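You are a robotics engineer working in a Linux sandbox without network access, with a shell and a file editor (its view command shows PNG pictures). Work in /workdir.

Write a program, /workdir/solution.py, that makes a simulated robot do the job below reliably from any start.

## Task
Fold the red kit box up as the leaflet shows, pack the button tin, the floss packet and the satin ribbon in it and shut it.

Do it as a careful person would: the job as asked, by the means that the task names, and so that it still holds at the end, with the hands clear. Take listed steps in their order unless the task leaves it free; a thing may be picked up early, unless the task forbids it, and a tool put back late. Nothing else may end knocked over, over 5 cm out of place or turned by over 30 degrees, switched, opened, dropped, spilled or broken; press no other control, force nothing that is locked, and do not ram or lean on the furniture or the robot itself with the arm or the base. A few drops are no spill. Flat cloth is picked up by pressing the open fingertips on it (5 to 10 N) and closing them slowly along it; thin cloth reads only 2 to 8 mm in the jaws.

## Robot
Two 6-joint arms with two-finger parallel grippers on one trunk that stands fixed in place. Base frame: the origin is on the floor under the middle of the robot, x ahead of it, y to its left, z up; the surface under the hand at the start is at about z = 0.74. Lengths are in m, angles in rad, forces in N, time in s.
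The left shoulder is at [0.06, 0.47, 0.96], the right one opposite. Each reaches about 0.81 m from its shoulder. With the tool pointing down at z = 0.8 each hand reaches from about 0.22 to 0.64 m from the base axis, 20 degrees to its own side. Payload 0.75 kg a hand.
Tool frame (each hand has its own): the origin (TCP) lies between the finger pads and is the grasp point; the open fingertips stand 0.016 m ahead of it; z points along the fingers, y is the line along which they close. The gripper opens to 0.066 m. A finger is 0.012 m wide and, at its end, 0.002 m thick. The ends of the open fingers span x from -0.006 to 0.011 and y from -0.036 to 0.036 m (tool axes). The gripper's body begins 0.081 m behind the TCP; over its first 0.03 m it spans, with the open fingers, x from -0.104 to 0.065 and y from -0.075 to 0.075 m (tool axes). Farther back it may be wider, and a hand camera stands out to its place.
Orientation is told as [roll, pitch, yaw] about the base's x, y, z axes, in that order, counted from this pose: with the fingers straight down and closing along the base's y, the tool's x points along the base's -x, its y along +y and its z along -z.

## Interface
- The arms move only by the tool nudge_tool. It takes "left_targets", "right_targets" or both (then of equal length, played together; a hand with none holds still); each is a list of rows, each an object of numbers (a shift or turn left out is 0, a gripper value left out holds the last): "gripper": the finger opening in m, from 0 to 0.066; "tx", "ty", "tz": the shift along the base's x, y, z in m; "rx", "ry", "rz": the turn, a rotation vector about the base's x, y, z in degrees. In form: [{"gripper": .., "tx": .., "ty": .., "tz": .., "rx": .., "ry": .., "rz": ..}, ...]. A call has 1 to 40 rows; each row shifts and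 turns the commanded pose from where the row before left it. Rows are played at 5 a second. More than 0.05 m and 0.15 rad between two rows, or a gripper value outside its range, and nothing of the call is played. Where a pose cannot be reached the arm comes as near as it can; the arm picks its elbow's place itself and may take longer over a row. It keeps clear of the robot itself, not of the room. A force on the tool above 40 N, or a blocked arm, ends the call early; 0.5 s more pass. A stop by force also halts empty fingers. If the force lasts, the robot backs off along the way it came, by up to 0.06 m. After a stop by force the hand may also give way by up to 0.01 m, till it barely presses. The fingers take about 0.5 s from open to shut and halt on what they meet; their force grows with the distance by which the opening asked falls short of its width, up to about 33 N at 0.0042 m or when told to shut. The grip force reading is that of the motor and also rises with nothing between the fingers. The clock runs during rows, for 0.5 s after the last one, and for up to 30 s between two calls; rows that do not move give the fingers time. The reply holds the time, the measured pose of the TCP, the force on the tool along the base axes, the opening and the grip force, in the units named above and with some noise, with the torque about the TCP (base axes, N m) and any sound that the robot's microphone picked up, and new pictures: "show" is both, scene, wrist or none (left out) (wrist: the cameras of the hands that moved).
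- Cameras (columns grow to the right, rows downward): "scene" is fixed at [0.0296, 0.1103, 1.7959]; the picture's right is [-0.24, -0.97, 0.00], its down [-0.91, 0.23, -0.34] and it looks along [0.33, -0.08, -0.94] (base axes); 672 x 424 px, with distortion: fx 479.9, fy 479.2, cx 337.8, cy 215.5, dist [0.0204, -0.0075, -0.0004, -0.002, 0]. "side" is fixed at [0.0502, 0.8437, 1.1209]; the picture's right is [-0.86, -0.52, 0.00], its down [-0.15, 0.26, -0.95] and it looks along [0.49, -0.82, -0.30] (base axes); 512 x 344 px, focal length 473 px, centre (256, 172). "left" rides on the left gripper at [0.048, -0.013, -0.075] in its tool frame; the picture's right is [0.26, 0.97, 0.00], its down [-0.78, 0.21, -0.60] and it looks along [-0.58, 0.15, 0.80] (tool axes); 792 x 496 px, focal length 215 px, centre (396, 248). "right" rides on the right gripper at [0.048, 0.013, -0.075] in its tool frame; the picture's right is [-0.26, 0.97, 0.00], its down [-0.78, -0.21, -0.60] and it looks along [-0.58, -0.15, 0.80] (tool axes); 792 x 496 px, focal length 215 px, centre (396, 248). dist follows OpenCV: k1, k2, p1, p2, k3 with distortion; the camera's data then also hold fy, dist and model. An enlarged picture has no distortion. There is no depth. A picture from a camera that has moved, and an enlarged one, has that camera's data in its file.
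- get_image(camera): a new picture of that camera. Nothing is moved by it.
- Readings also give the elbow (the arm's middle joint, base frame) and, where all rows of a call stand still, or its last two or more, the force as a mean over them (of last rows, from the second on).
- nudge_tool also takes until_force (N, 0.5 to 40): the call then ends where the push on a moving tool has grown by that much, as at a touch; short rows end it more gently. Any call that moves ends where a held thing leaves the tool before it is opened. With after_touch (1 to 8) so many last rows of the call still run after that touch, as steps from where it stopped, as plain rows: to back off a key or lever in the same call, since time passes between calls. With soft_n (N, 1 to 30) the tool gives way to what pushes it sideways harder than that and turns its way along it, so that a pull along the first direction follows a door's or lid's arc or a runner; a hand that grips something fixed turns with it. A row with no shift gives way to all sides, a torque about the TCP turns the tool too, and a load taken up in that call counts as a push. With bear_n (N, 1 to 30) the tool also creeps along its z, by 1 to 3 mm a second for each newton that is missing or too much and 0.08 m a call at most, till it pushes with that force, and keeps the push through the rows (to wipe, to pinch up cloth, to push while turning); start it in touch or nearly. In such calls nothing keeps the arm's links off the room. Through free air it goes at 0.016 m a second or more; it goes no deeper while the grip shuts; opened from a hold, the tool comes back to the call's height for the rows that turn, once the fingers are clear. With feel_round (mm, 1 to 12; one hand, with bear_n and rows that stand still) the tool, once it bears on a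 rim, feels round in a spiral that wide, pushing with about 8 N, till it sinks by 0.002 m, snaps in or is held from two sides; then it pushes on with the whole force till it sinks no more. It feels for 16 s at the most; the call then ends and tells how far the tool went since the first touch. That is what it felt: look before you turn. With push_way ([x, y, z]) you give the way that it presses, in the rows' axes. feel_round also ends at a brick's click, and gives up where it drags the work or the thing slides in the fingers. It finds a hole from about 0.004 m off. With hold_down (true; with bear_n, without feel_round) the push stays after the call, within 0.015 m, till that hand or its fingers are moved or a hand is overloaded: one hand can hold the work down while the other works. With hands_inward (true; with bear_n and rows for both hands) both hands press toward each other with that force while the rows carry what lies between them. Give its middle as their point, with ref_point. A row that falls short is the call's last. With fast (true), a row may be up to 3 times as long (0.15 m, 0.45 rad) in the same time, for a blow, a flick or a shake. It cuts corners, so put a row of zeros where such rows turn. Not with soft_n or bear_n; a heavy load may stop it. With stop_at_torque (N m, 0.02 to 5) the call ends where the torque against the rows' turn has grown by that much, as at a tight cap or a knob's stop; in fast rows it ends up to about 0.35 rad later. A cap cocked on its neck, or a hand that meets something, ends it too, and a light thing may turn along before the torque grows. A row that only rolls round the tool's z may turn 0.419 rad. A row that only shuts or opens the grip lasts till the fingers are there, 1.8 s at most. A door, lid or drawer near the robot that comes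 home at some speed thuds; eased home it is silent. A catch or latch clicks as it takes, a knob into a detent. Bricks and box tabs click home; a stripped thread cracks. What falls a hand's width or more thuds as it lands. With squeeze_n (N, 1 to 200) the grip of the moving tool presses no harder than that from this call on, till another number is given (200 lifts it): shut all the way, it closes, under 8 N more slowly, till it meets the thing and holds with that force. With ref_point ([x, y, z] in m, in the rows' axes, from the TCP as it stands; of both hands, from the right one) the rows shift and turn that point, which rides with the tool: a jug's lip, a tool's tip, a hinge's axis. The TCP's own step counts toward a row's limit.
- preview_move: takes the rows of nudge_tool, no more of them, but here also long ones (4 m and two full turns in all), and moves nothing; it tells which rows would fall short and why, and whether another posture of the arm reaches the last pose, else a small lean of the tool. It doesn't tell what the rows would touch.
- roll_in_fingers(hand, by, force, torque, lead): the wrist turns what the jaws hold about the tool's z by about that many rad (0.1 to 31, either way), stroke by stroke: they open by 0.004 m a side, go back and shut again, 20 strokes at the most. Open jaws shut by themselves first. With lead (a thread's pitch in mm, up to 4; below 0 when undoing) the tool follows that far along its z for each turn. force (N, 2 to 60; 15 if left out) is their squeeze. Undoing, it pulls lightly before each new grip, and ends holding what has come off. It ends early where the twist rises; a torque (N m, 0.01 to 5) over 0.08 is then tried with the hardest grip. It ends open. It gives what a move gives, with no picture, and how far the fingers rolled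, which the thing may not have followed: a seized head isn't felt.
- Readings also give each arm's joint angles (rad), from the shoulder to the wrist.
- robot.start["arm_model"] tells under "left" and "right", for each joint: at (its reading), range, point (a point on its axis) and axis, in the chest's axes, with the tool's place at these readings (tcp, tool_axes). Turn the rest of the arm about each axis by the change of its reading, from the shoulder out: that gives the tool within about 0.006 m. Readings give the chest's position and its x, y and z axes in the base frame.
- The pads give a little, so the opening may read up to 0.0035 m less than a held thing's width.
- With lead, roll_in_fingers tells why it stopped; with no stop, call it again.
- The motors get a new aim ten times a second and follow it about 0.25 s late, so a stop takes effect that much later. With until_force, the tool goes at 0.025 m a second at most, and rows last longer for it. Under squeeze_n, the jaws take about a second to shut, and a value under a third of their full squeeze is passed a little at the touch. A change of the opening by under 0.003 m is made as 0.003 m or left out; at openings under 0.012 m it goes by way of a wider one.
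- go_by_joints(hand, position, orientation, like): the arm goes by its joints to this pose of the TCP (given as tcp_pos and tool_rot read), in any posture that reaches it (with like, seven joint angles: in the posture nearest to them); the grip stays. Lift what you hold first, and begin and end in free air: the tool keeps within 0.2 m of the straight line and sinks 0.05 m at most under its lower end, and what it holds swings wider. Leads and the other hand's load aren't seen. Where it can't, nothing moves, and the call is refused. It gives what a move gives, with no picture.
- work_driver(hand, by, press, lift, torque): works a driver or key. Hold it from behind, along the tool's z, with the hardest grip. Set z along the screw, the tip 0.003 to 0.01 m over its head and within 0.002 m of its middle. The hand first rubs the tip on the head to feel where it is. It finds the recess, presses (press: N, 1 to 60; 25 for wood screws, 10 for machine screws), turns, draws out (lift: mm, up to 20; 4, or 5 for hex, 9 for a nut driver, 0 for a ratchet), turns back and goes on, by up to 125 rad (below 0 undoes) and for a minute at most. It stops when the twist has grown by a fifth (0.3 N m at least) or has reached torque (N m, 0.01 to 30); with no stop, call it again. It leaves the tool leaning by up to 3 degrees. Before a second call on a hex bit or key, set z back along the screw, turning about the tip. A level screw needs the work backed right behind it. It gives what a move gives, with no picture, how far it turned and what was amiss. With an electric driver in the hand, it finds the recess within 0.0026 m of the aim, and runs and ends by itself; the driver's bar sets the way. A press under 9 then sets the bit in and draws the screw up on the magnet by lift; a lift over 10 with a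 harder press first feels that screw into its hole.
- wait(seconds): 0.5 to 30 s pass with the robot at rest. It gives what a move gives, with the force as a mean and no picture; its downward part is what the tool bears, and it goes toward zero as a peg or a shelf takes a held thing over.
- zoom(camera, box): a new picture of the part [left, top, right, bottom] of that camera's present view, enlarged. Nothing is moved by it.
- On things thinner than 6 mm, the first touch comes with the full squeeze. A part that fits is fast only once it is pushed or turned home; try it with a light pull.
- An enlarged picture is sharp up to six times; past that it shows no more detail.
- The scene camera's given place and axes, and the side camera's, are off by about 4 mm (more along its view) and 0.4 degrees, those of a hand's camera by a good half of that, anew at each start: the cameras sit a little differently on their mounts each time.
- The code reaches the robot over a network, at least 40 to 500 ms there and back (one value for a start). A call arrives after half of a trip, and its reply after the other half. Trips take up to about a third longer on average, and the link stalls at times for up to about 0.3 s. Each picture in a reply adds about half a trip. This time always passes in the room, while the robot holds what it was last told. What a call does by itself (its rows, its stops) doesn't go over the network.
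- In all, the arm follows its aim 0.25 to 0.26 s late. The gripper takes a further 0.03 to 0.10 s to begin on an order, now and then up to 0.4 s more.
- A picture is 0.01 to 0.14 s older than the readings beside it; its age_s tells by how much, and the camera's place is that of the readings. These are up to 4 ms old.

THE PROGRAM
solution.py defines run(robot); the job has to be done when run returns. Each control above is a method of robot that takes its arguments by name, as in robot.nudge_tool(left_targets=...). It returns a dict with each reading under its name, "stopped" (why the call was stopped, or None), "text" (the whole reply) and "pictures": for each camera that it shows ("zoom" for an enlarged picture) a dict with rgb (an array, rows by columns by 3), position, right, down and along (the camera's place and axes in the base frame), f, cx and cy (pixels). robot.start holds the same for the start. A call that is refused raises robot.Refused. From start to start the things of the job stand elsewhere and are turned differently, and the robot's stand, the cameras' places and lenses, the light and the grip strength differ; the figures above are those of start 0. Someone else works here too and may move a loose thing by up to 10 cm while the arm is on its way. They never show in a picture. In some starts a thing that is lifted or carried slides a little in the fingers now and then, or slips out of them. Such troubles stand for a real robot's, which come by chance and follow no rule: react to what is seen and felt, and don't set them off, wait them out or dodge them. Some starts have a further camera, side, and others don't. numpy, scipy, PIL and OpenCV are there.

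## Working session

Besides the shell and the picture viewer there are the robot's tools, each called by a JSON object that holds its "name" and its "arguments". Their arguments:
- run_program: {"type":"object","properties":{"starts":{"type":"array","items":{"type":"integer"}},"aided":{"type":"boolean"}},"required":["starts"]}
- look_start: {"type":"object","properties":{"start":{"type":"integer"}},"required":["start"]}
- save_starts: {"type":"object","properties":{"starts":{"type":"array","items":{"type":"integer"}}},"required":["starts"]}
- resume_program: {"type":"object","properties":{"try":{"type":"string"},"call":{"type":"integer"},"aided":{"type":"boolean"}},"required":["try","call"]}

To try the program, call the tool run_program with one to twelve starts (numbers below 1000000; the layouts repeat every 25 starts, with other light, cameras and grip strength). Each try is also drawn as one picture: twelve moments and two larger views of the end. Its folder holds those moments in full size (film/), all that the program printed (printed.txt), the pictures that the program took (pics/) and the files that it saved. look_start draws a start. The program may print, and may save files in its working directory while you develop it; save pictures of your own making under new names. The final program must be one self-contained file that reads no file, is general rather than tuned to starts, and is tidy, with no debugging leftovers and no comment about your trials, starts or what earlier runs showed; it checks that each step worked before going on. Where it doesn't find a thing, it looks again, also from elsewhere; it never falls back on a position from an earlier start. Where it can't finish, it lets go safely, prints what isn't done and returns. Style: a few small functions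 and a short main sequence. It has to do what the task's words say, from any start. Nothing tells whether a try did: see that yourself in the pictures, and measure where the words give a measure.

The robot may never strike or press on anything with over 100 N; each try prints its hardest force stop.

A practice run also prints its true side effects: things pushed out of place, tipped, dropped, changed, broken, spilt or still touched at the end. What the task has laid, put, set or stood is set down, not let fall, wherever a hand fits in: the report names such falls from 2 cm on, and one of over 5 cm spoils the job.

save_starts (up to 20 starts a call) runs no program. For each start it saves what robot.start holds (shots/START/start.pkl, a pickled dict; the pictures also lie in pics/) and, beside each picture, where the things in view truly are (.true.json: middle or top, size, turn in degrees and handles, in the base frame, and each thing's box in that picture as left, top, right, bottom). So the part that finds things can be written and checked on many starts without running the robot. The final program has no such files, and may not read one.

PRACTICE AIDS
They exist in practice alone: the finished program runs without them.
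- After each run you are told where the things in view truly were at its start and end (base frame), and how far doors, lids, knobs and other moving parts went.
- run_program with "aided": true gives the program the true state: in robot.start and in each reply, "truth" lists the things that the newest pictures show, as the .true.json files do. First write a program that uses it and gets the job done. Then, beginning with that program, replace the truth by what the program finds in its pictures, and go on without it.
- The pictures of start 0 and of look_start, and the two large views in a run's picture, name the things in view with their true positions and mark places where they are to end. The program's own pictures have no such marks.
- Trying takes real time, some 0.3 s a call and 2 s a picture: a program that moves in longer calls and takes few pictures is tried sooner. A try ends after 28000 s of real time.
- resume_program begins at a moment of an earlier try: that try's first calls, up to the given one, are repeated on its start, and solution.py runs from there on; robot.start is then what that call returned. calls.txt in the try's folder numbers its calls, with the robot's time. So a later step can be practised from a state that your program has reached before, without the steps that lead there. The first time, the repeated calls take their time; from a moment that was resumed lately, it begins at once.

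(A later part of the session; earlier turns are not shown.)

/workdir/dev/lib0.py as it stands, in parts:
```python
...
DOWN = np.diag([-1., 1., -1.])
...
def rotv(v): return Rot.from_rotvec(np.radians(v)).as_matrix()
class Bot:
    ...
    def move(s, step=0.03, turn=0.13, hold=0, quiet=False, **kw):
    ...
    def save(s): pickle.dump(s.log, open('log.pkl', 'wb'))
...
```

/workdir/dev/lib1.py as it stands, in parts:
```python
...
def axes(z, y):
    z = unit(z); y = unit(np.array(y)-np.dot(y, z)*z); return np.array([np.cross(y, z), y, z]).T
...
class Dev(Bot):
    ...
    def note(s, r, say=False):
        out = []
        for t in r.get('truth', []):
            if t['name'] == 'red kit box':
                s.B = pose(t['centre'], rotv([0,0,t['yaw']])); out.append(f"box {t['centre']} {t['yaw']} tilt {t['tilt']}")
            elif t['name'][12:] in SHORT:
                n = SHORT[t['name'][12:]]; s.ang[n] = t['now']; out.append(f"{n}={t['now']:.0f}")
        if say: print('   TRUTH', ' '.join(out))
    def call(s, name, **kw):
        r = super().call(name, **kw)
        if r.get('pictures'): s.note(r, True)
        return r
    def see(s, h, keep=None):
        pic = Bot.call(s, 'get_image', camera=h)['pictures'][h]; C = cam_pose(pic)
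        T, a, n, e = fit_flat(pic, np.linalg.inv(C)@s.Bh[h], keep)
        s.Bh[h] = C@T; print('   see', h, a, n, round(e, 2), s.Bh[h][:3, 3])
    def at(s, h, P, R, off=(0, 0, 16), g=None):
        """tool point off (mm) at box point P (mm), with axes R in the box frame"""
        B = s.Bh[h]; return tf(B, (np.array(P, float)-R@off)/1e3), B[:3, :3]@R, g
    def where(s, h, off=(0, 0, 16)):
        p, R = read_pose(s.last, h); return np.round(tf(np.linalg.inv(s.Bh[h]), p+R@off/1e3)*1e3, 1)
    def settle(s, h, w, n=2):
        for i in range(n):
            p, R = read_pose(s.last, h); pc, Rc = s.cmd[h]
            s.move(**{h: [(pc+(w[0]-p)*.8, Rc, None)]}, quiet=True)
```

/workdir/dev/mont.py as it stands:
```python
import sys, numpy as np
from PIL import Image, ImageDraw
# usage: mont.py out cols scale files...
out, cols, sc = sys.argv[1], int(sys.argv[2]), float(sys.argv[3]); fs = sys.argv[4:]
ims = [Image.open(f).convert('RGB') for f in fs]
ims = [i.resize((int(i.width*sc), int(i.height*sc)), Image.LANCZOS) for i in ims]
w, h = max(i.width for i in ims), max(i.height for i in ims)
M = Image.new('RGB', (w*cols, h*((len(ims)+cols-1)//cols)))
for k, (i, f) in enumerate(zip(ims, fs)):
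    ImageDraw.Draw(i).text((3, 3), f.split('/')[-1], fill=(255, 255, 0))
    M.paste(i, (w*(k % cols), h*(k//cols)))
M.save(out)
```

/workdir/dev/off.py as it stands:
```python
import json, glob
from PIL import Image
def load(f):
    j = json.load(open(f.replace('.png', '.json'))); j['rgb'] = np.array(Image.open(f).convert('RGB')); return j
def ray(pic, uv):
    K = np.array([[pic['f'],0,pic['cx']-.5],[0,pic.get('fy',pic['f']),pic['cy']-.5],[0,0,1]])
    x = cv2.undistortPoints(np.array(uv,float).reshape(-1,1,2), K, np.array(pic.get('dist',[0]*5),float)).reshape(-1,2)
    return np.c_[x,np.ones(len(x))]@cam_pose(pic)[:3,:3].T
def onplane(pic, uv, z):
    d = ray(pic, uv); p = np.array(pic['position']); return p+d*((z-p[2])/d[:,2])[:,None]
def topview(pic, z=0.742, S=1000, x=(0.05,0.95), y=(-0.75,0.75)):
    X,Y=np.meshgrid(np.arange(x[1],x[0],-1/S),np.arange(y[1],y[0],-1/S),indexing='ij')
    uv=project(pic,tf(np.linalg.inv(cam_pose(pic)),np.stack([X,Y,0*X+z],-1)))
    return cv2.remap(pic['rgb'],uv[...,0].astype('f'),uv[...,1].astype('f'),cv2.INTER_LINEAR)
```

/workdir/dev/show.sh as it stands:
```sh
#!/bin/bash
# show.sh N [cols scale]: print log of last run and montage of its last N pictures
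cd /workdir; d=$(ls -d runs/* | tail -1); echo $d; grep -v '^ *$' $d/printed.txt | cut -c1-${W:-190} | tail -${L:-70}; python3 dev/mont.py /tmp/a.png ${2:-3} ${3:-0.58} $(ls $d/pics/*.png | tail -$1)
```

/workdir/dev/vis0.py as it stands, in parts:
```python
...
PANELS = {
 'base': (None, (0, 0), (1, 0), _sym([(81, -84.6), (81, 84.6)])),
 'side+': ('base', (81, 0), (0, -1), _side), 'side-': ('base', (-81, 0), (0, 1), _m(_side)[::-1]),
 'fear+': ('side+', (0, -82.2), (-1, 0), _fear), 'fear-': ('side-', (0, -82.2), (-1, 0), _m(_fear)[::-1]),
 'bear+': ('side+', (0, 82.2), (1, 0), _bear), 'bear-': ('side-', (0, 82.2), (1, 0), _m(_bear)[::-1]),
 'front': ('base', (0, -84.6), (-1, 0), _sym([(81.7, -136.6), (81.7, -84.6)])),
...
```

View /tmp/a.png

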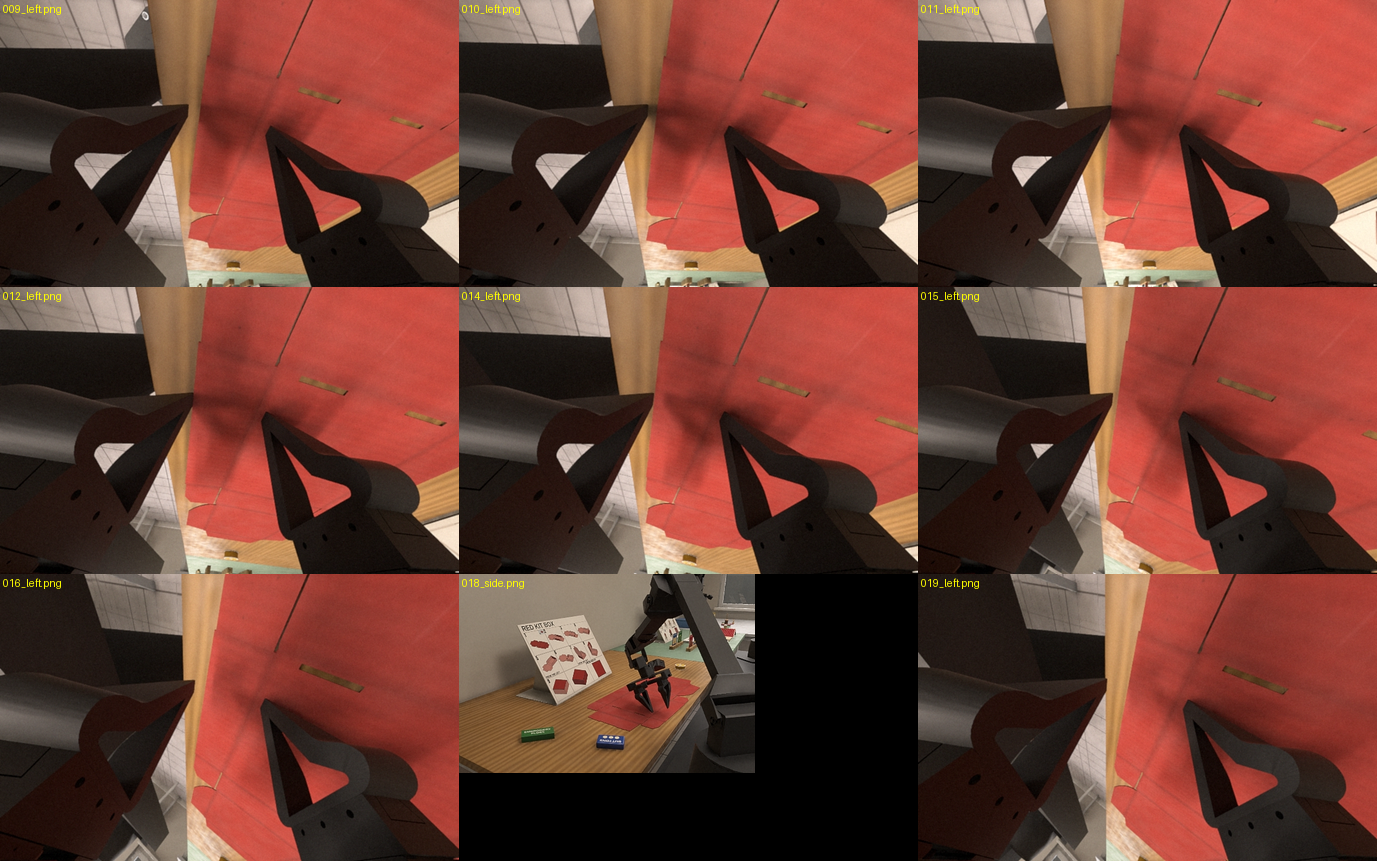

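```bash
cd /workdir; cat > dev/e4.py <<'EOF'
def R(t): t=np.radians(t); return axes([np.sin(t),0,-np.cos(t)],[-1,0,0])   # top leans to the box middle
def pinch(b, sq, angs, turn, y=-20):
    w=b.at('left',(104,y,30),R(-1),g=0.066); b.move(left=[w],quiet=True); b.see('left')
    w=b.at('left',(104,y,10),R(-1)); b.move(left=[w],quiet=True); b.settle('left',w); b.see('left'); print(b.where('left'))
    p,Rc=b.cmd['left']; b.move(left=[(p-[0,0,0.018],Rc,None)],step=0.006); print(b.where('left',(2,33,16)),b.where('left',(2,-33,16)))
    p,Rc=b.cmd['left']
    b.move(left=[(p,Rc,0.0)],hold=1,squeeze_n=sq)
    piv=p+Rc@np.array([0,0.0285,0.016]); ax=b.Bh['left'][:3,1]
    b.call('zoom',camera='left',box=[300,140,500,265])
    for a in angs:
        Q=rotv(-a*ax); b.move(left=[(piv+Q@(p-piv),Q@Rc,None)],turn=turn)
        b.call('zoom',camera='left',box=[300,140,500,265])
    p,Rc=b.cmd['left']; b.move(left=[(p,Rc,0.066)],hold=2,show='wrist',quiet=True)
    b.move(left=[(p+[0,0,0.04],Rc,0.066)],show='wrist',quiet=True)
def run(robot):
    b = Dev(robot)
    b.move(right=[((0.35,-0.45,1.0), DOWN, None)], left=[b.at('left',(105,-40,100),R(0))],quiet=True)
    b.see('left')
    pinch(b, 10, (4,8,16,30,45), 0.08)
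    b.save(); print('\n'*1500)
EOF
sed -i "s/        if say: print('   TRUTH', ' '.join(out))/        if say: print('   TRUTH', ' '.join(o for o in out if not o.endswith(('=0','=-0'))))/" dev/lib1.py
cat dev/lib0.py dev/vis0.py dev/lib1.py dev/e4.py > solution.py
```

```text
(no output)
```

{"name": "run_program", "arguments": {"starts": [0], "aided": true}}

```text
start 0: the program ran to its end; ended at 26 s after 23 calls; force stops 0; side effects: none; picture: runs/007_start0/film.png
truly, at the start (base frame, m): red kit box middle [0.405, 0.036, 0.741], turned 175.0 degrees; button tin middle [0.358, 0.318, 0.749], turned 24.0 degrees; red kit box inside top [0.405, 0.035, 0.742], turned 175.0 degrees; floss packet middle [0.544, 0.387, 0.749], turned -134.0 degrees; satin ribbon middle [0.414, -0.467, 0.749], turned -1.0 degrees; red kit box inner wall middle [0.42, 0.202, 0.741], turned to -0.0 degrees (shut 90.0, open 0.0); red kit box wall top middle [0.417, 0.174, 0.741], turned to -0.0 degrees (shut 90.0, open 0.0); red kit box front wall middle [0.415, 0.146, 0.741], turned to -0.0 degrees (shut 90.0, open 0.0); red kit box left front ear middle [0.521, 0.138, 0.741], turned to -0.0 degrees (shut 90.0, open 0.0); red kit box right back ear middle [0.289, -0.064, 0.741], turned to 0.0 degrees (shut 90.0, open 0.0); red kit box back wall middle [0.396, -0.074, 0.741], turned to -0.0 degrees (shut 90.0, open 0.0); red kit box right lid wing middle [0.288, -0.176, 0.741], turned to 0.0 degrees (shut 90.0, open 0.0); red kit box lid middle [0.386, -0.181, 0.741], turned to 0.0 degrees (shut 90.0, open 0.0); red kit box right front ear middle [0.309, 0.156, 0.741], turned to -0.0 degrees (shut 90.0, open 0.0); red kit box right side middle [0.299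, 0.045, 0.741], turned to -0.0 degrees (shut 90.0, open 0.0); red kit box left lid wing middle [0.484, -0.193, 0.741], turned to 0.0 degrees (shut 90.0, open 0.0)
truly, at the end (base frame, m): red kit box middle [0.387, 0.038, 0.741], turned 178.0 degrees; button tin middle [0.358, 0.318, 0.749], turned 24.0 degrees; red kit box inside top [0.387, 0.037, 0.742], turned 178.0 degrees; floss packet middle [0.544, 0.387, 0.749], turned -134.0 degrees; satin ribbon middle [0.414, -0.467, 0.749], turned -1.0 degrees; red kit box right side middle [0.28, 0.042, 0.741], turned to 0.1 degrees (shut 90.0, open 0.0); red kit box right front ear middle [0.284, 0.153, 0.741], turned to 0.0 degrees (shut 90.0, open 0.0); red kit box front wall middle [0.391, 0.148, 0.741], turned to 0.0 degrees (shut 90.0, open 0.0); red kit box right back ear middle [0.276, -0.068, 0.741], turned to 0.0 degrees (shut 90.0, open 0.0); red kit box wall top middle [0.392, 0.177, 0.741], turned to -0.0 degrees (shut 90.0, open 0.0); red kit box back wall middle [0.383, -0.073, 0.741], turned to 0.0 degrees (shut 90.0, open 0.0); red kit box inner wall middle [0.393, 0.205, 0.741], turned to -0.0 degrees (shut 90.0, open 0.0); red kit box left side middle [0.494, 0.034, 0.741], turned to 0.0 degrees (shut 90.0, open 0.0); red kit box left front ear middle [0.498, 0.145, 0.741], turned to 0.0 degrees (shut 90.0, open 0.0); red kit box left back ear middle [0.49, -0.076, 0.741], turned to 0.0 degrees (shut 90.0, open 0.0); red kit box right lid wing middle [0.281, -0.18, 0.741], turned to 0.1 degrees (shut 90.0, open 0.0)
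truly, parts that move: red kit box inner wall turns from 90 (shut) to 0 (open) degrees: -0 at the start, -0 to -0 on the way, -0 at the end; red kit box wall top turns from 90 (shut) to 0 (open) degrees: -0 at the start, -0 to -0 on the way, -0 at the end; red kit box front wall turns from 90 (shut) to 0 (open) degrees: -0 at the start, -0 to -0 on the way, 0 at the end; red kit box left front ear turns from 90 (shut) to 0 (open) degrees: -0 at the start, -0 to -0 on the way, 0 at the end; red kit box right back ear turns from 90 (shut) to 0 (open) degrees: 0 at the start, 0 to 0 on the way, 0 at the end; red kit box back wall turns from 90 (shut) to 0 (open) degrees: -0 at the start, -0 to -0 on the way, 0 at the end; red kit box right lid wing turns from 90 (shut) to 0 (open) degrees: 0 at the start, 0 to 0.1 on the way, 0.1 at the end; red kit box lid turns from 90 (shut) to 0 (open) degrees: 0 at the start, 0 to 0 on the way, 0 at the end
 gf=9.5
   TRUTH box [0.407, 0.033, 0.741] 175.0 tilt 0
#12 t=16.7 left p=[0.307  0.0553 0.7585] err_mm=[ 5.5  1.5 10.8] err_deg=[-1.1  0.2  0.5] F=[0.3, 2.8, 9.4] w=0.046 gf=1.1
   TRUTH box [0.404, 0.033, 0.741] 176.0 tilt 0
#14 t=18.5 left p=[0.308  0.0552 0.7584] err_mm=[5.3 1.4 8.8] err_deg=[-1.2  0.4  0.5] F=[-1.4, 3.5, 6.9] w=0.0218 gf=0.4
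   TRUTH box [0.395, 0.035, 0.741] 177.0 tilt 0
#16 t=19.7 left p=[0.3042 0.0565 0.7563] err_mm=[-1.4  3.   3.2] err_deg=[-0.3  0.6  0.6] F=[-4.3, 4.9, 3.1] w=0.0 gf=8.8
   TRUTH box [0.386, 0.038, 0.741] 178.0 tilt 0
#18 t=21.4 left p=[0.3082 0.0564 0.7602] err_mm=[-3.5  3.4  2. ] err_deg=[0.1 1.  0.5] F=[-6.9, 8.2, 2.3] w=0.0 gf=8.5
   TRUTH box [0.386, 0.038, 0.741] 178.0 tilt 0
#20 t=23.3 left p=[0.3153 0.0537 0.7635] err_mm=[-4.1  1.4  1.6] err_deg=[0.1 0.9 0.3] F=[-10.0, 10.7, 3.1] w=0.0 gf=9.0
   TRUTH box [0.386, 0.038, 0.741] 178.0 tilt 0
   TRUTH box [0.387, 0.037, 0.741] 178.0 tilt 0
   TRUTH box [0.387, 0.038, 0.741] 178.0 tilt 0
```

```bash
/workdir/dev/show.sh 9
```

```text
runs/007_start0
   see left 454 455 0.07 [0.4019 0.0267 0.7435]
   see left 355 357 0.08 [0.4012 0.0285 0.7426]
   see left 339 343 0.09 [0.401  0.0292 0.7424]
[103.4 -19.3   9.5]
#9 t=9.3 left p=[0.3014 0.0578 0.7569] err_mm=[ 1.   3.9 11.2] err_deg=[-0.2  1.1  0.3] F=[-5.7, 9.3, 14.4] w=0.0655 gf=0.0
[ 68.6 -20.    1. ] [134.6 -19.6   1. ]
#10 t=15.1 left p=[0.3035 0.0557 0.7569] err_mm=[ 3.1  1.8 11.2] err_deg=[-0.8  0.6  0.3] F=[-3.5, 8.2, 13.2] w=0.059 gf=9.5
   TRUTH box [0.407, 0.033, 0.741] 175.0 tilt 0
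#12 t=16.7 left p=[0.307  0.0553 0.7585] err_mm=[ 5.5  1.5 10.8] err_deg=[-1.1  0.2  0.5] F=[0.3, 2.8, 9.4] w=0.046 gf=1.1
   TRUTH box [0.404, 0.033, 0.741] 176.0 tilt 0
#14 t=18.5 left p=[0.308  0.0552 0.7584] err_mm=[5.3 1.4 8.8] err_deg=[-1.2  0.4  0.5] F=[-1.4, 3.5, 6.9] w=0.0218 gf=0.4
   TRUTH box [0.395, 0.035, 0.741] 177.0 tilt 0
#16 t=19.7 left p=[0.3042 0.0565 0.7563] err_mm=[-1.4  3.   3.2] err_deg=[-0.3  0.6  0.6] F=[-4.3, 4.9, 3.1] w=0.0 gf=8.8
   TRUTH box [0.386, 0.038, 0.741] 178.0 tilt 0
#18 t=21.4 left p=[0.3082 0.0564 0.7602] err_mm=[-3.5  3.4  2. ] err_deg=[0.1 1.  0.5] F=[-6.9, 8.2, 2.3] w=0.0 gf=8.5
   TRUTH box [0.386, 0.038, 0.741] 178.0 tilt 0
#20 t=23.3 left p=[0.3153 0.0537 0.7635] err_mm=[-4.1  1.4  1.6] err_deg=[0.1 0.9 0.3] F=[-10.0, 10.7, 3.1] w=0.0 gf=9.0
   TRUTH box [0.386, 0.038, 0.741] 178.0 tilt 0
   TRUTH box [0.387, 0.037, 0.741] 178.0 tilt 0
   TRUTH box [0.387, 0.038, 0.741] 178.0 tilt 0
```

View /tmp/a.png

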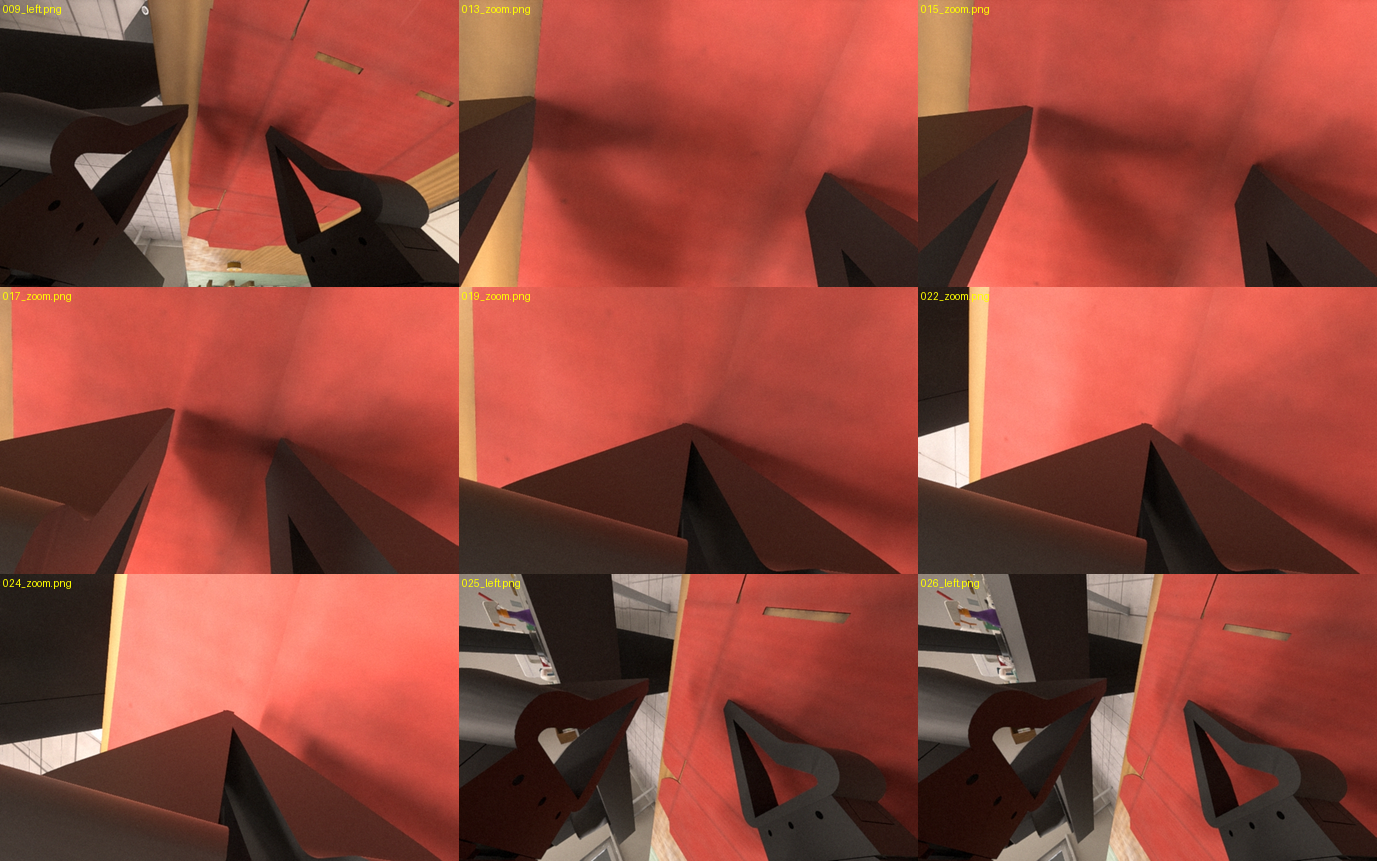

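```bash
cd /workdir; cat > dev/e4.py <<'EOF'
import io, contextlib
def R(t,yaw=0,pitch=0): t=np.radians(t); return rotv([0,0,yaw])@rotv([pitch,0,0])@axes([np.sin(t),0,-np.cos(t)],[-1,0,0])   # top leans to the box middle
def pinch(b, bias, sq, angs, turn, press=0.016, yaw=0, pitch=0, y=-20):
    out=[]
    with contextlib.redirect_stdout(io.StringIO()):
        Rb=R(bias,yaw,pitch)
        w=b.at('left',(104,y,40),Rb,g=0.066); b.move(left=[w],squeeze_n=200); b.see('left')
        w=b.at('left',(104.5,y,10),Rb); b.move(left=[w]); b.settle('left',w); b.see('left')
        p,Rc=b.cmd['left']; b.move(left=[(p-[0,0,press],Rc,None)],step=0.006); out+=[b.where('left',(2,33,16)),b.where('left',(2,-33,16)),b.last['left_wrist_force'][2]]
        p,Rc=b.cmd['left']
        b.move(left=[(p,Rc,0.05)],hold=1,squeeze_n=sq); out.append((b.last['left_gripper_width'],b.last['left_grip_force']))
        piv=p+Rc@np.array([0,0.029,0.016]); ax=b.Bh['left'][:3,1]
        for a in angs:
            Q=rotv(-a*ax); b.move(left=[(piv+Q@(p-piv),Q@Rc,None)],turn=turn,show='wrist')
            out.append((a,b.ang['side+'],b.last['left_gripper_width'],b.last['left_grip_force']))
            if b.ang['side+']<1 and a>6: break
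        p,Rc=b.cmd['left']; b.move(left=[(p,Rc,0.066)],hold=2)
        b.move(left=[(p+[0,0,0.04],Rc,0.066)],show='wrist'); out.append(('rest',b.ang['side+']))
    print((bias,sq,turn,press,yaw,pitch),*out)
    return b.ang['side+']
def run(robot):
    b = Dev(robot)
    b.move(right=[((0.35,-0.45,1.0), DOWN, None)], left=[b.at('left',(105,-40,100),R(0))],quiet=True)
    b.see('left')
    for a in [(-3.5,2),(-3.5,4),(-3.5,8)]:
        if pinch(b, *a, (6,10,16,24,35,45), 0.08)>3: break
    else:
        for kw in [dict(yaw=10),dict(pitch=15),dict(pitch=-15)]:
            if pinch(b, -3.5,4, (6,10,16,24,35,45), 0.08,**kw)>3: break
    b.save(); print('\n'*1500)
EOF
cat dev/lib0.py dev/vis0.py dev/lib1.py dev/e4.py > solution.py
```

```text
(no output)
```

{"name": "run_program", "arguments": {"starts": [0], "aided": true}}

```text
start 0: the program ran to its end; ended at 99 s after 74 calls; force stops 0; side effects: none; picture: runs/008_start0/film.png
truly, at the start (base frame, m): red kit box middle [0.405, 0.036, 0.741], turned 175.0 degrees; button tin middle [0.358, 0.318, 0.749], turned 24.0 degrees; red kit box inside top [0.405, 0.035, 0.742], turned 175.0 degrees; floss packet middle [0.544, 0.387, 0.749], turned -134.0 degrees; satin ribbon middle [0.414, -0.467, 0.749], turned -1.0 degrees; red kit box inner wall middle [0.42, 0.202, 0.741], turned to -0.0 degrees (shut 90.0, open 0.0); red kit box wall top middle [0.417, 0.174, 0.741], turned to -0.0 degrees (shut 90.0, open 0.0); red kit box front wall middle [0.415, 0.146, 0.741], turned to -0.0 degrees (shut 90.0, open 0.0); red kit box left front ear middle [0.521, 0.138, 0.741], turned to -0.0 degrees (shut 90.0, open 0.0); red kit box right back ear middle [0.289, -0.064, 0.741], turned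 to 0.0 degrees (shut 90.0, open 0.0); red kit box back wall middle [0.396, -0.074, 0.741], turned to -0.0 degrees (shut 90.0, open 0.0); red kit box right lid wing middle [0.288, -0.176, 0.741], turned to 0.0 degrees (shut 90.0, open 0.0); red kit box lid middle [0.386, -0.181, 0.741], turned to 0.0 degrees (shut 90.0, open 0.0); red kit box right front ear middle [0.309, 0.156, 0.741], turned to -0.0 degrees (shut 90.0, open 0.0); red kit box right side middle [0.299, 0.045, 0.741], turned to -0.0 degrees (shut 90.0, open 0.0); red kit box left lid wing middle [0.484, -0.193, 0.741], turned to 0.0 degrees (shut 90.0, open 0.0)
truly, at the end (base frame, m): red kit box middle [0.438, 0.021, 0.741], turned 173.0 degrees; button tin middle [0.358, 0.318, 0.749], turned 24.0 degrees; red kit box inside top [0.437, 0.02, 0.742], turned 173.0 degrees; floss packet middle [0.544, 0.387, 0.749], turned -134.0 degrees; satin ribbon middle [0.414, -0.467, 0.749], turned -1.0 degrees; red kit box right side middle [0.331, 0.034, 0.741], turned to 0.1 degrees (shut 90.0, open 0.0); red kit box right front ear middle [0.345, 0.144, 0.741], turned to 0.0 degrees (shut 90.0, open 0.0); red kit box right back ear middle [0.318, -0.075, 0.741], turned to 0.1 degrees (shut 90.0, open 0.0); red kit box front wall middle [0.451, 0.131, 0.741], turned to 0.1 degrees (shut 90.0, open 0.0); red kit box wall top middle [0.454, 0.159, 0.741], turned to -0.0 degrees (shut 90.0, open 0.0); red kit box back wall middle [0.424, -0.089, 0.741], turned to -0.0 degrees (shut 90.0, open 0.0); red kit box inner wall middle [0.458, 0.187, 0.741], turned to -0.0 degrees (shut 90.0, open 0.0); red kit box left side middle [0.544, 0.008, 0.741], turned to 0.0 degrees (shut 90.0, open 0.0); red kit box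 left front ear middle [0.557, 0.119, 0.741], turned to 0.0 degrees (shut 90.0, open 0.0); red kit box right lid wing middle [0.314, -0.187, 0.741], turned to 0.0 degrees (shut 90.0, open 0.0); red kit box left back ear middle [0.53, -0.101, 0.741], turned to 0.0 degrees (shut 90.0, open 0.0)
truly, parts that move: red kit box inner wall turns from 90 (shut) to 0 (open) degrees: -0 at the start, -0 to -0 on the way, -0 at the end; red kit box wall top turns from 90 (shut) to 0 (open) degrees: -0 at the start, -0 to -0 on the way, -0 at the end; red kit box front wall turns from 90 (shut) to 0 (open) degrees: -0 at the start, -0 to 0.1 on the way, 0.1 at the end; red kit box left front ear turns from 90 (shut) to 0 (open) degrees: -0 at the start, -0 to -0 on the way, 0 at the end; red kit box right back ear turns from 90 (shut) to 0 (open) degrees: 0 at the start, 0 to 0.1 on the way, 0.1 at the end; red kit box back wall turns from 90 (shut) to 0 (open) degrees: -0 at the start, -0 to -0 on the way, -0 at the end; red kit box right lid wing turns from 90 (shut) to 0 (open) degrees: 0 at the start, 0 to 0 on the way, 0 at the end; red kit box lid turns from 90 (shut) to 0 (open) degrees: 0 at the start, 0 to 0 on the way, 0 at the end
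   see left 455 456 0.07 [0.4017 0.0266 0.7435]
(-3.5, 2, 0.08, 0.016, 0, 0) [ 72.1 -22.3   2.6] [138.1 -22.4  -0. ] 13.5 (0.0627, 2.7) (6, 0.0, 0.0491, 0.5) (10, 0.0, 0.0491, 0.5) ('rest', 0.0)
(-3.5, 4, 0.08, 0.016, 0, 0) [ 70.7 -22.4   2.3] [136.7 -22.1  -0.3] 13.6 (0.0606, 2.9) (6, 0.0, 0.0494, 0.0) (10, 0.0, 0.0494, 0.1) ('rest', 0.0)
(-3.5, 8, 0.08, 0.016, 0, 0) [ 71.1 -21.    2.5] [137.  -21.1   0.1] 14.6 (0.052, 4.0) (6, 0.0, 0.0504, 0.0) (10, 0.0, 0.0504, 0.1) ('rest', 0.0)
(-3.5, 4, 0.08, 0.016, 10, 0) [ 72.7 -26.6   2.6] [137.6 -15.   -0.3] 10.8 (0.0515, 1.9) (6, -0.0, 0.0507, 0.1) (10, -0.0, 0.0507, 0.0) ('rest', 0.0)
(-3.5, 4, 0.08, 0.016, 0, 15) [ 71.7 -21.5   4. ] [137.7 -20.8   1.7] 16.6 (0.0629, 3.1) (6, 0.0, 0.0502, 0.1) (10, 0.0, 0.0502, 0.4) ('rest', 0.1)
(-3.5, 4, 0.08, 0.016, 0, -15) [ 71.9 -21.3   3.7] [137.8 -22.1   1. ] 11.2 (0.059, 2.2) (6, 0.1, 0.0507, 0.1) (10, 0.1, 0.0507, 0.7) ('rest', 0.1)
```

```bash
W=400 /workdir/dev/show.sh 9
```

```text
runs/008_start0
   see left 455 456 0.07 [0.4017 0.0266 0.7435]
(-3.5, 2, 0.08, 0.016, 0, 0) [ 72.1 -22.3   2.6] [138.1 -22.4  -0. ] 13.5 (0.0627, 2.7) (6, 0.0, 0.0491, 0.5) (10, 0.0, 0.0491, 0.5) ('rest', 0.0)
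(-3.5, 4, 0.08, 0.016, 0, 0) [ 70.7 -22.4   2.3] [136.7 -22.1  -0.3] 13.6 (0.0606, 2.9) (6, 0.0, 0.0494, 0.0) (10, 0.0, 0.0494, 0.1) ('rest', 0.0)
(-3.5, 8, 0.08, 0.016, 0, 0) [ 71.1 -21.    2.5] [137.  -21.1   0.1] 14.6 (0.052, 4.0) (6, 0.0, 0.0504, 0.0) (10, 0.0, 0.0504, 0.1) ('rest', 0.0)
(-3.5, 4, 0.08, 0.016, 10, 0) [ 72.7 -26.6   2.6] [137.6 -15.   -0.3] 10.8 (0.0515, 1.9) (6, -0.0, 0.0507, 0.1) (10, -0.0, 0.0507, 0.0) ('rest', 0.0)
(-3.5, 4, 0.08, 0.016, 0, 15) [ 71.7 -21.5   4. ] [137.7 -20.8   1.7] 16.6 (0.0629, 3.1) (6, 0.0, 0.0502, 0.1) (10, 0.0, 0.0502, 0.4) ('rest', 0.1)
(-3.5, 4, 0.08, 0.016, 0, -15) [ 71.9 -21.3   3.7] [137.8 -22.1   1. ] 11.2 (0.059, 2.2) (6, 0.1, 0.0507, 0.1) (10, 0.1, 0.0507, 0.7) ('rest', 0.1)
```

```bash
cd /workdir; cat > dev/e5.py <<'EOF'
import io, contextlib
def scoop(b, t, push, path, g=0.066):
    out=[]; a=np.radians(t)
    Rl=axes([0,np.sin(a),-np.cos(a)],[0,-1,0]); off=(2,g*500,16)
    with contextlib.redirect_stdout(io.StringIO()):
        b.move(left=[b.at('left',(0,-197,35),Rl,off,g)]); b.see('left')
        w=b.at('left',(0,-196,8),Rl,off); b.move(left=[w]); b.settle('left',w); b.see('left')
        p,Rc=b.cmd['left']; B=b.Bh['left'][:3,:3]
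        b.move(left=[(p+B@[0,0,-0.014],Rc,None)],step=0.006); out+=[b.where('left',off),b.last['left_wrist_force']]
        for dy,dz in path:
            b.move(left=[(p+B@[0,(push+dy)/1e3,dz/1e3],Rc,None)],step=0.004,show='wrist')
            out.append(f"\n    {dy,dz} {b.where('left',off)} F={b.last['left_wrist_force']} inner={b.ang['inner']} top={b.ang['top']} front={b.ang['front']}")
            if dz>8 and b.ang['inner']<1: break
        b.move(left=[b.at('left',(0,-200,60),Rl,off)],show='wrist'); out.append(('rest',b.ang['inner'],b.ang['top']))
    print((t,push,g),*out)
    return b.ang['inner']
def run(robot):
    b = Dev(robot)
    Rr = axes([-0.25,-0.25,-1],[0,-1,0])
    b.move(right=[b.at('right',(0,55,60),Rr,g=0.0)], left=[b.at('left',(0,-170,150),axes([0,0,-1],[0,-1,0]))],quiet=True)
    b.see('right');b.see('left')
    b.move(right=[b.at('right',(0,55,10),Rr)],quiet=True); b.move(right=[b.at('right',(0,55,-18),Rr)], step=0.008)
    for t in (55,35,15):
        if scoop(b,t,18,[(0,-12),(0,-4),(0,4),(0,10),(3,18),(10,28),(25,40)])>3: break
    b.save(); print('\n'*1500)
EOF
cat dev/lib0.py dev/vis0.py dev/lib1.py dev/e5.py > solution.py
```

```text
(no output)
```

{"name": "run_program", "arguments": {"starts": [0], "aided": true}}

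```text
start 0: the program ran to its end; ended at 23 s after 20 calls; force stops 0; side effects: kit box is still touched; picture: runs/009_start0/film.png
truly, at the start (base frame, m): red kit box middle [0.405, 0.036, 0.741], turned 175.0 degrees; button tin middle [0.358, 0.318, 0.749], turned 24.0 degrees; red kit box inside top [0.405, 0.035, 0.742], turned 175.0 degrees; floss packet middle [0.544, 0.387, 0.749], turned -134.0 degrees; satin ribbon middle [0.414, -0.467, 0.749], turned -1.0 degrees; red kit box inner wall middle [0.42, 0.202, 0.741], turned to -0.0 degrees (shut 90.0, open 0.0); red kit box wall top middle [0.417, 0.174, 0.741], turned to -0.0 degrees (shut 90.0, open 0.0); red kit box front wall middle [0.415, 0.146, 0.741], turned to -0.0 degrees (shut 90.0, open 0.0); red kit box left front ear middle [0.521, 0.138, 0.741], turned to -0.0 degrees (shut 90.0, open 0.0); red kit box right back ear middle [0.289, -0.064, 0.741], turned to 0.0 degrees (shut 90.0, open 0.0); red kit box back wall middle [0.396, -0.074, 0.741], turned to -0.0 degrees (shut 90.0, open 0.0); red kit box right lid wing middle [0.288, -0.176, 0.741], turned to 0.0 degrees (shut 90.0, open 0.0); red kit box lid middle [0.386, -0.181, 0.741], turned to 0.0 degrees (shut 90.0, open 0.0); red kit box right front ear middle [0.309, 0.156, 0.741], turned to -0.0 degrees (shut 90.0, open 0.0); red kit box right side middle [0.299, 0.045, 0.741], turned to -0.0 degrees (shut 90.0, open 0.0); red kit box left lid wing middle [0.484, -0.193, 0.741], turned to 0.0 degrees (shut 90.0, open 0.0)
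truly, at the end (base frame, m): red kit box middle [0.41, 0.042, 0.741], turned 175.0 degrees; button tin middle [0.358, 0.318, 0.749], turned 24.0 degrees; red kit box inside top [0.41, 0.041, 0.742], turned 175.0 degrees; floss packet middle [0.544, 0.387, 0.749], turned -134.0 degrees; satin ribbon middle [0.414, -0.467, 0.749], turned -1.0 degrees; red kit box back wall middle [0.401, -0.069, 0.741], turned to 0.0 degrees (shut 90.0, open 0.0); red kit box inner wall middle [0.424, 0.207, 0.748], turned to 16.1 degrees (shut 90.0, open 0.0); red kit box wall top middle [0.422, 0.18, 0.741], turned to -1.0 degrees (shut 90.0, open 0.0); red kit box right back ear middle [0.294, -0.059, 0.741], turned to 0.0 degrees (shut 90.0, open 0.0); red kit box right side middle [0.303, 0.051, 0.741], turned to 0.0 degrees (shut 90.0, open 0.0); red kit box left back ear middle [0.507, -0.077, 0.741], turned to 0.0 degrees (shut 90.0, open 0.0); red kit box front wall middle [0.419, 0.152, 0.741], turned to 0.1 degrees (shut 90.0, open 0.0); red kit box left side middle [0.517, 0.033, 0.741], turned to 0.0 degrees (shut 90.0, open 0.0); red kit box lid middle [0.391, -0.175, 0.741], turned to -0.0 degrees (shut 90.0, open 0.0); red kit box right front ear middle [0.313, 0.162, 0.741], turned to 0.0 degrees (shut 90.0, open 0.0); red kit box left front ear middle [0.526, 0.144, 0.741], turned to 0.0 degrees (shut 90.0, open 0.0)
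truly, parts that move: red kit box inner wall turns from 90 (shut) to 0 (open) degrees: -0 at the start, -0 to 41.8 on the way, 16.1 at the end; red kit box wall top turns from 90 (shut) to 0 (open) degrees: -0 at the start, -1 to 14.6 on the way, -1 at the end; red kit box front wall turns from 90 (shut) to 0 (open) degrees: -0 at the start, -0 to 3.2 on the way, 0.1 at the end; red kit box left front ear turns from 90 (shut) to 0 (open) degrees: -0 at the start, -0 to -0 on the way, 0 at the end; red kit box right back ear turns from 90 (shut) to 0 (open) degrees: 0 at the start, 0 to 0 on the way, 0 at the end; red kit box back wall turns from 90 (shut) to 0 (open) degrees: -0 at the start, -0 to -0 on the way, 0 at the end; red kit box right lid wing turns from 90 (shut) to 0 (open) degrees: 0 at the start, 0 to 0 on the way, 0 at the end; red kit box lid turns from 90 (shut) to 0 (open) degrees: 0 at the start, 0 to 0 on the way, -0 at the end
   see right 152 154 0.07 [0.3989 0.0365 0.741 ]
   see left 223 226 0.1 [0.4026 0.0271 0.7434]
#5 t=5.5 right p=[ 0.3939 -0.0219  0.7582] err_mm=[ 0.3  0.3 18.6] err_deg=[ 1.3 -1.3  0.3] F=[-7.5, -10.2, 19.6] w=0.0 gf=25.8
(55, 18, 0.066) [  -0.4 -195.8   -1.6] [-9.3, 3.2, 12.9] 
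    (0, -12) [  -6.4 -192.7   -1.7] F=[-9.2, 10.9, 14.2] inner=-0.0 top=-0.0 front=0.1 
    (0, -4) [ -10.7 -191.9   -1.4] F=[1.0, 4.6, 0.7] inner=-0.0 top=-0.0 front=0.1 
    (0, 4) [  -9.4 -192.     2.1] F=[5.4, 4.0, -6.3] inner=0.5 top=0.6 front=1.0 
    (0, 10) [  -9.7 -191.6    8.1] F=[6.3, 3.1, -5.9] inner=2.4 top=2.5 front=2.3 
    (3, 18) [ -10.  -190.2   16. ] F=[6.6, 4.1, -4.3] inner=5.7 top=5.9 front=3.2 
    (10, 28) [ -10.3 -185.4   25.8] F=[3.6, 5.9, -4.4] inner=14.8 top=14.6 front=-0.0 
    (25, 40) [ -11.2 -170.8   42.2] F=[0.2, 7.7, 2.1] inner=41.8 top=12.8 front=-0.0 ('rest', 16.1, -1.0)
```

```bash
W=400 /workdir/dev/show.sh 9
```

```text
runs/009_start0
   see right 152 154 0.07 [0.3989 0.0365 0.741 ]
   see left 223 226 0.1 [0.4026 0.0271 0.7434]
#5 t=5.5 right p=[ 0.3939 -0.0219  0.7582] err_mm=[ 0.3  0.3 18.6] err_deg=[ 1.3 -1.3  0.3] F=[-7.5, -10.2, 19.6] w=0.0 gf=25.8
(55, 18, 0.066) [  -0.4 -195.8   -1.6] [-9.3, 3.2, 12.9] 
    (0, -12) [  -6.4 -192.7   -1.7] F=[-9.2, 10.9, 14.2] inner=-0.0 top=-0.0 front=0.1 
    (0, -4) [ -10.7 -191.9   -1.4] F=[1.0, 4.6, 0.7] inner=-0.0 top=-0.0 front=0.1 
    (0, 4) [  -9.4 -192.     2.1] F=[5.4, 4.0, -6.3] inner=0.5 top=0.6 front=1.0 
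    (0, 10) [  -9.7 -191.6    8.1] F=[6.3, 3.1, -5.9] inner=2.4 top=2.5 front=2.3 
    (3, 18) [ -10.  -190.2   16. ] F=[6.6, 4.1, -4.3] inner=5.7 top=5.9 front=3.2 
    (10, 28) [ -10.3 -185.4   25.8] F=[3.6, 5.9, -4.4] inner=14.8 top=14.6 front=-0.0 
    (25, 40) [ -11.2 -170.8   42.2] F=[0.2, 7.7, 2.1] inner=41.8 top=12.8 front=-0.0 ('rest', 16.1, -1.0)
```

View /tmp/a.png

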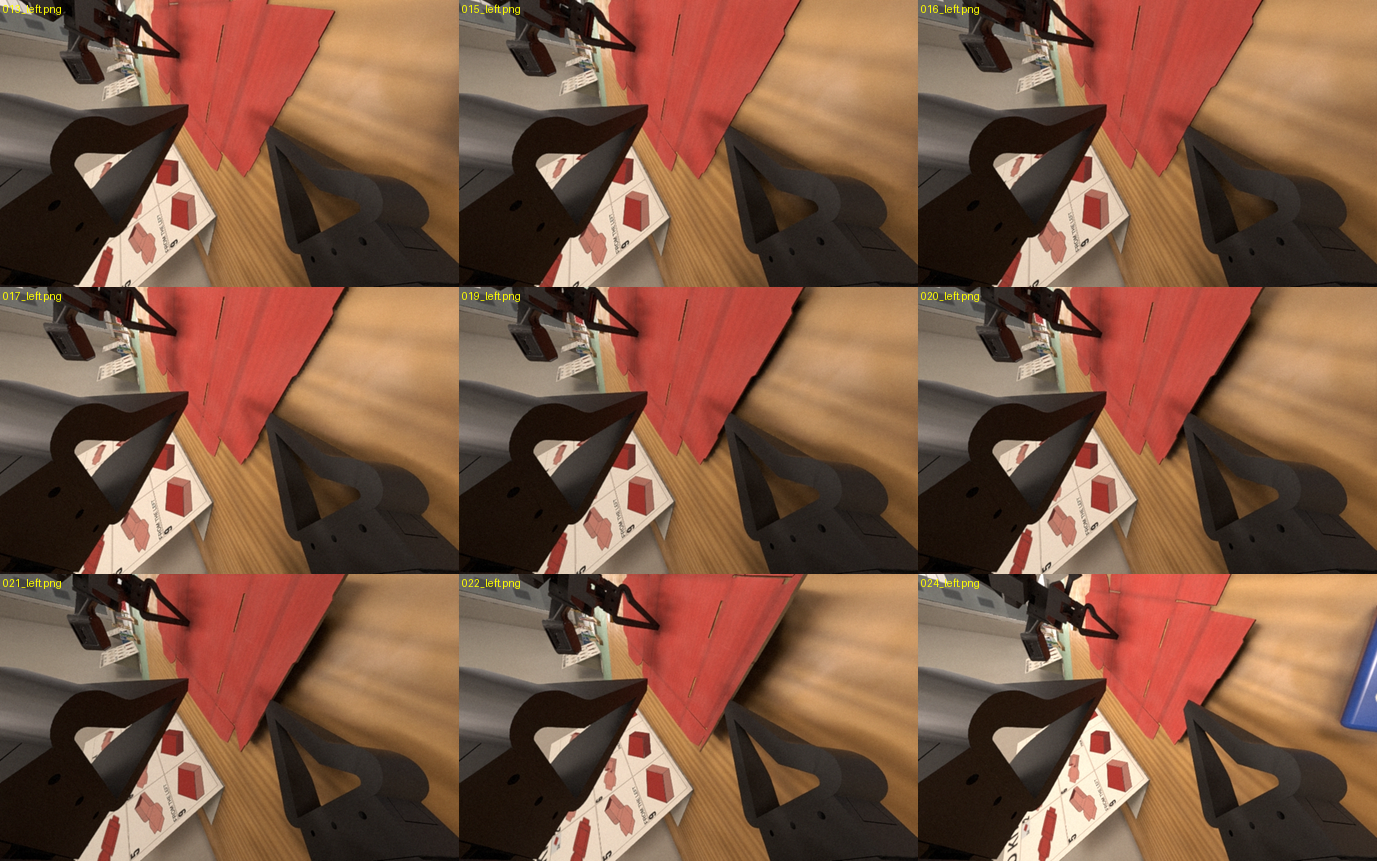

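```bash
cd /workdir
cat > dev/e5.py <<'EOF'
import io, contextlib
def scoop(b, t, push, spin=0, g=0.066, skew=0, path=[(0,-10),(0,18)]):
    out=[]; a=np.radians(t)
    Rl=rotv([0,0,skew])@axes([0,np.sin(a),-np.cos(a)],[0,-1,0])@rotv([0,0,spin]); off=(2,g*500,16)
    if abs(spin)==90: off=(7.5 if Rl[2,0]<0 else -3.5,0,16)
    with contextlib.redirect_stdout(io.StringIO()):
        b.move(left=[b.at('left',(0,-197,35),Rl,off,g)]); b.see('left')
        w=b.at('left',(0,-196,8),Rl,off); b.move(left=[w]); b.settle('left',w)
        p,Rc=b.cmd['left']; B=b.Bh['left'][:3,:3]
        b.move(left=[(p+B@[0,0,-0.016],Rc,None)],step=0.006); out+=[b.where('left',off),b.last['left_wrist_force']]
        for dy,dz in path:
            b.move(left=[(p+B@[0,(push+dy)/1e3,dz/1e3],Rc,None)],step=0.004,show='wrist' if dz>0 else None)
            out.append(f"| {b.where('left',off)} F={b.last['left_wrist_force']}")
        out.append(f"=> {b.ang['inner']+b.ang['top']+b.ang['front']:.0f}")
        b.move(left=[b.at('left',(0,-225,20),Rl,off)]); 
    print((t,push,spin,g,skew),*out)
def run(robot):
    b = Dev(robot)
    Rr = axes([-0.25,-0.25,-1],[0,-1,0])
    b.move(right=[b.at('right',(0,55,60),Rr,g=0.0)], left=[b.at('left',(0,-170,150),axes([0,0,-1],[0,-1,0]))],quiet=True)
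    b.see('right');b.see('left')
    b.move(right=[b.at('right',(0,55,10),Rr)],quiet=True); b.move(right=[b.at('right',(0,55,-18),Rr)], step=0.008)
    for t in (45,35,25,15,0,-15):
        scoop(b,t,18)
    scoop(b,25,12); scoop(b,25,25); scoop(b,25,18,skew=20); scoop(b,25,18,skew=-20)
    scoop(b,45,18,g=0); scoop(b,25,18,g=0); scoop(b,0,18,g=0)
    scoop(b,0,18,spin=90,g=0); scoop(b,25,18,spin=90,g=0)
    b.save(); print('\n'*1500)
EOF
cat dev/lib0.py dev/vis0.py dev/lib1.py dev/e5.py > solution.py
```

```text
(no output)
```

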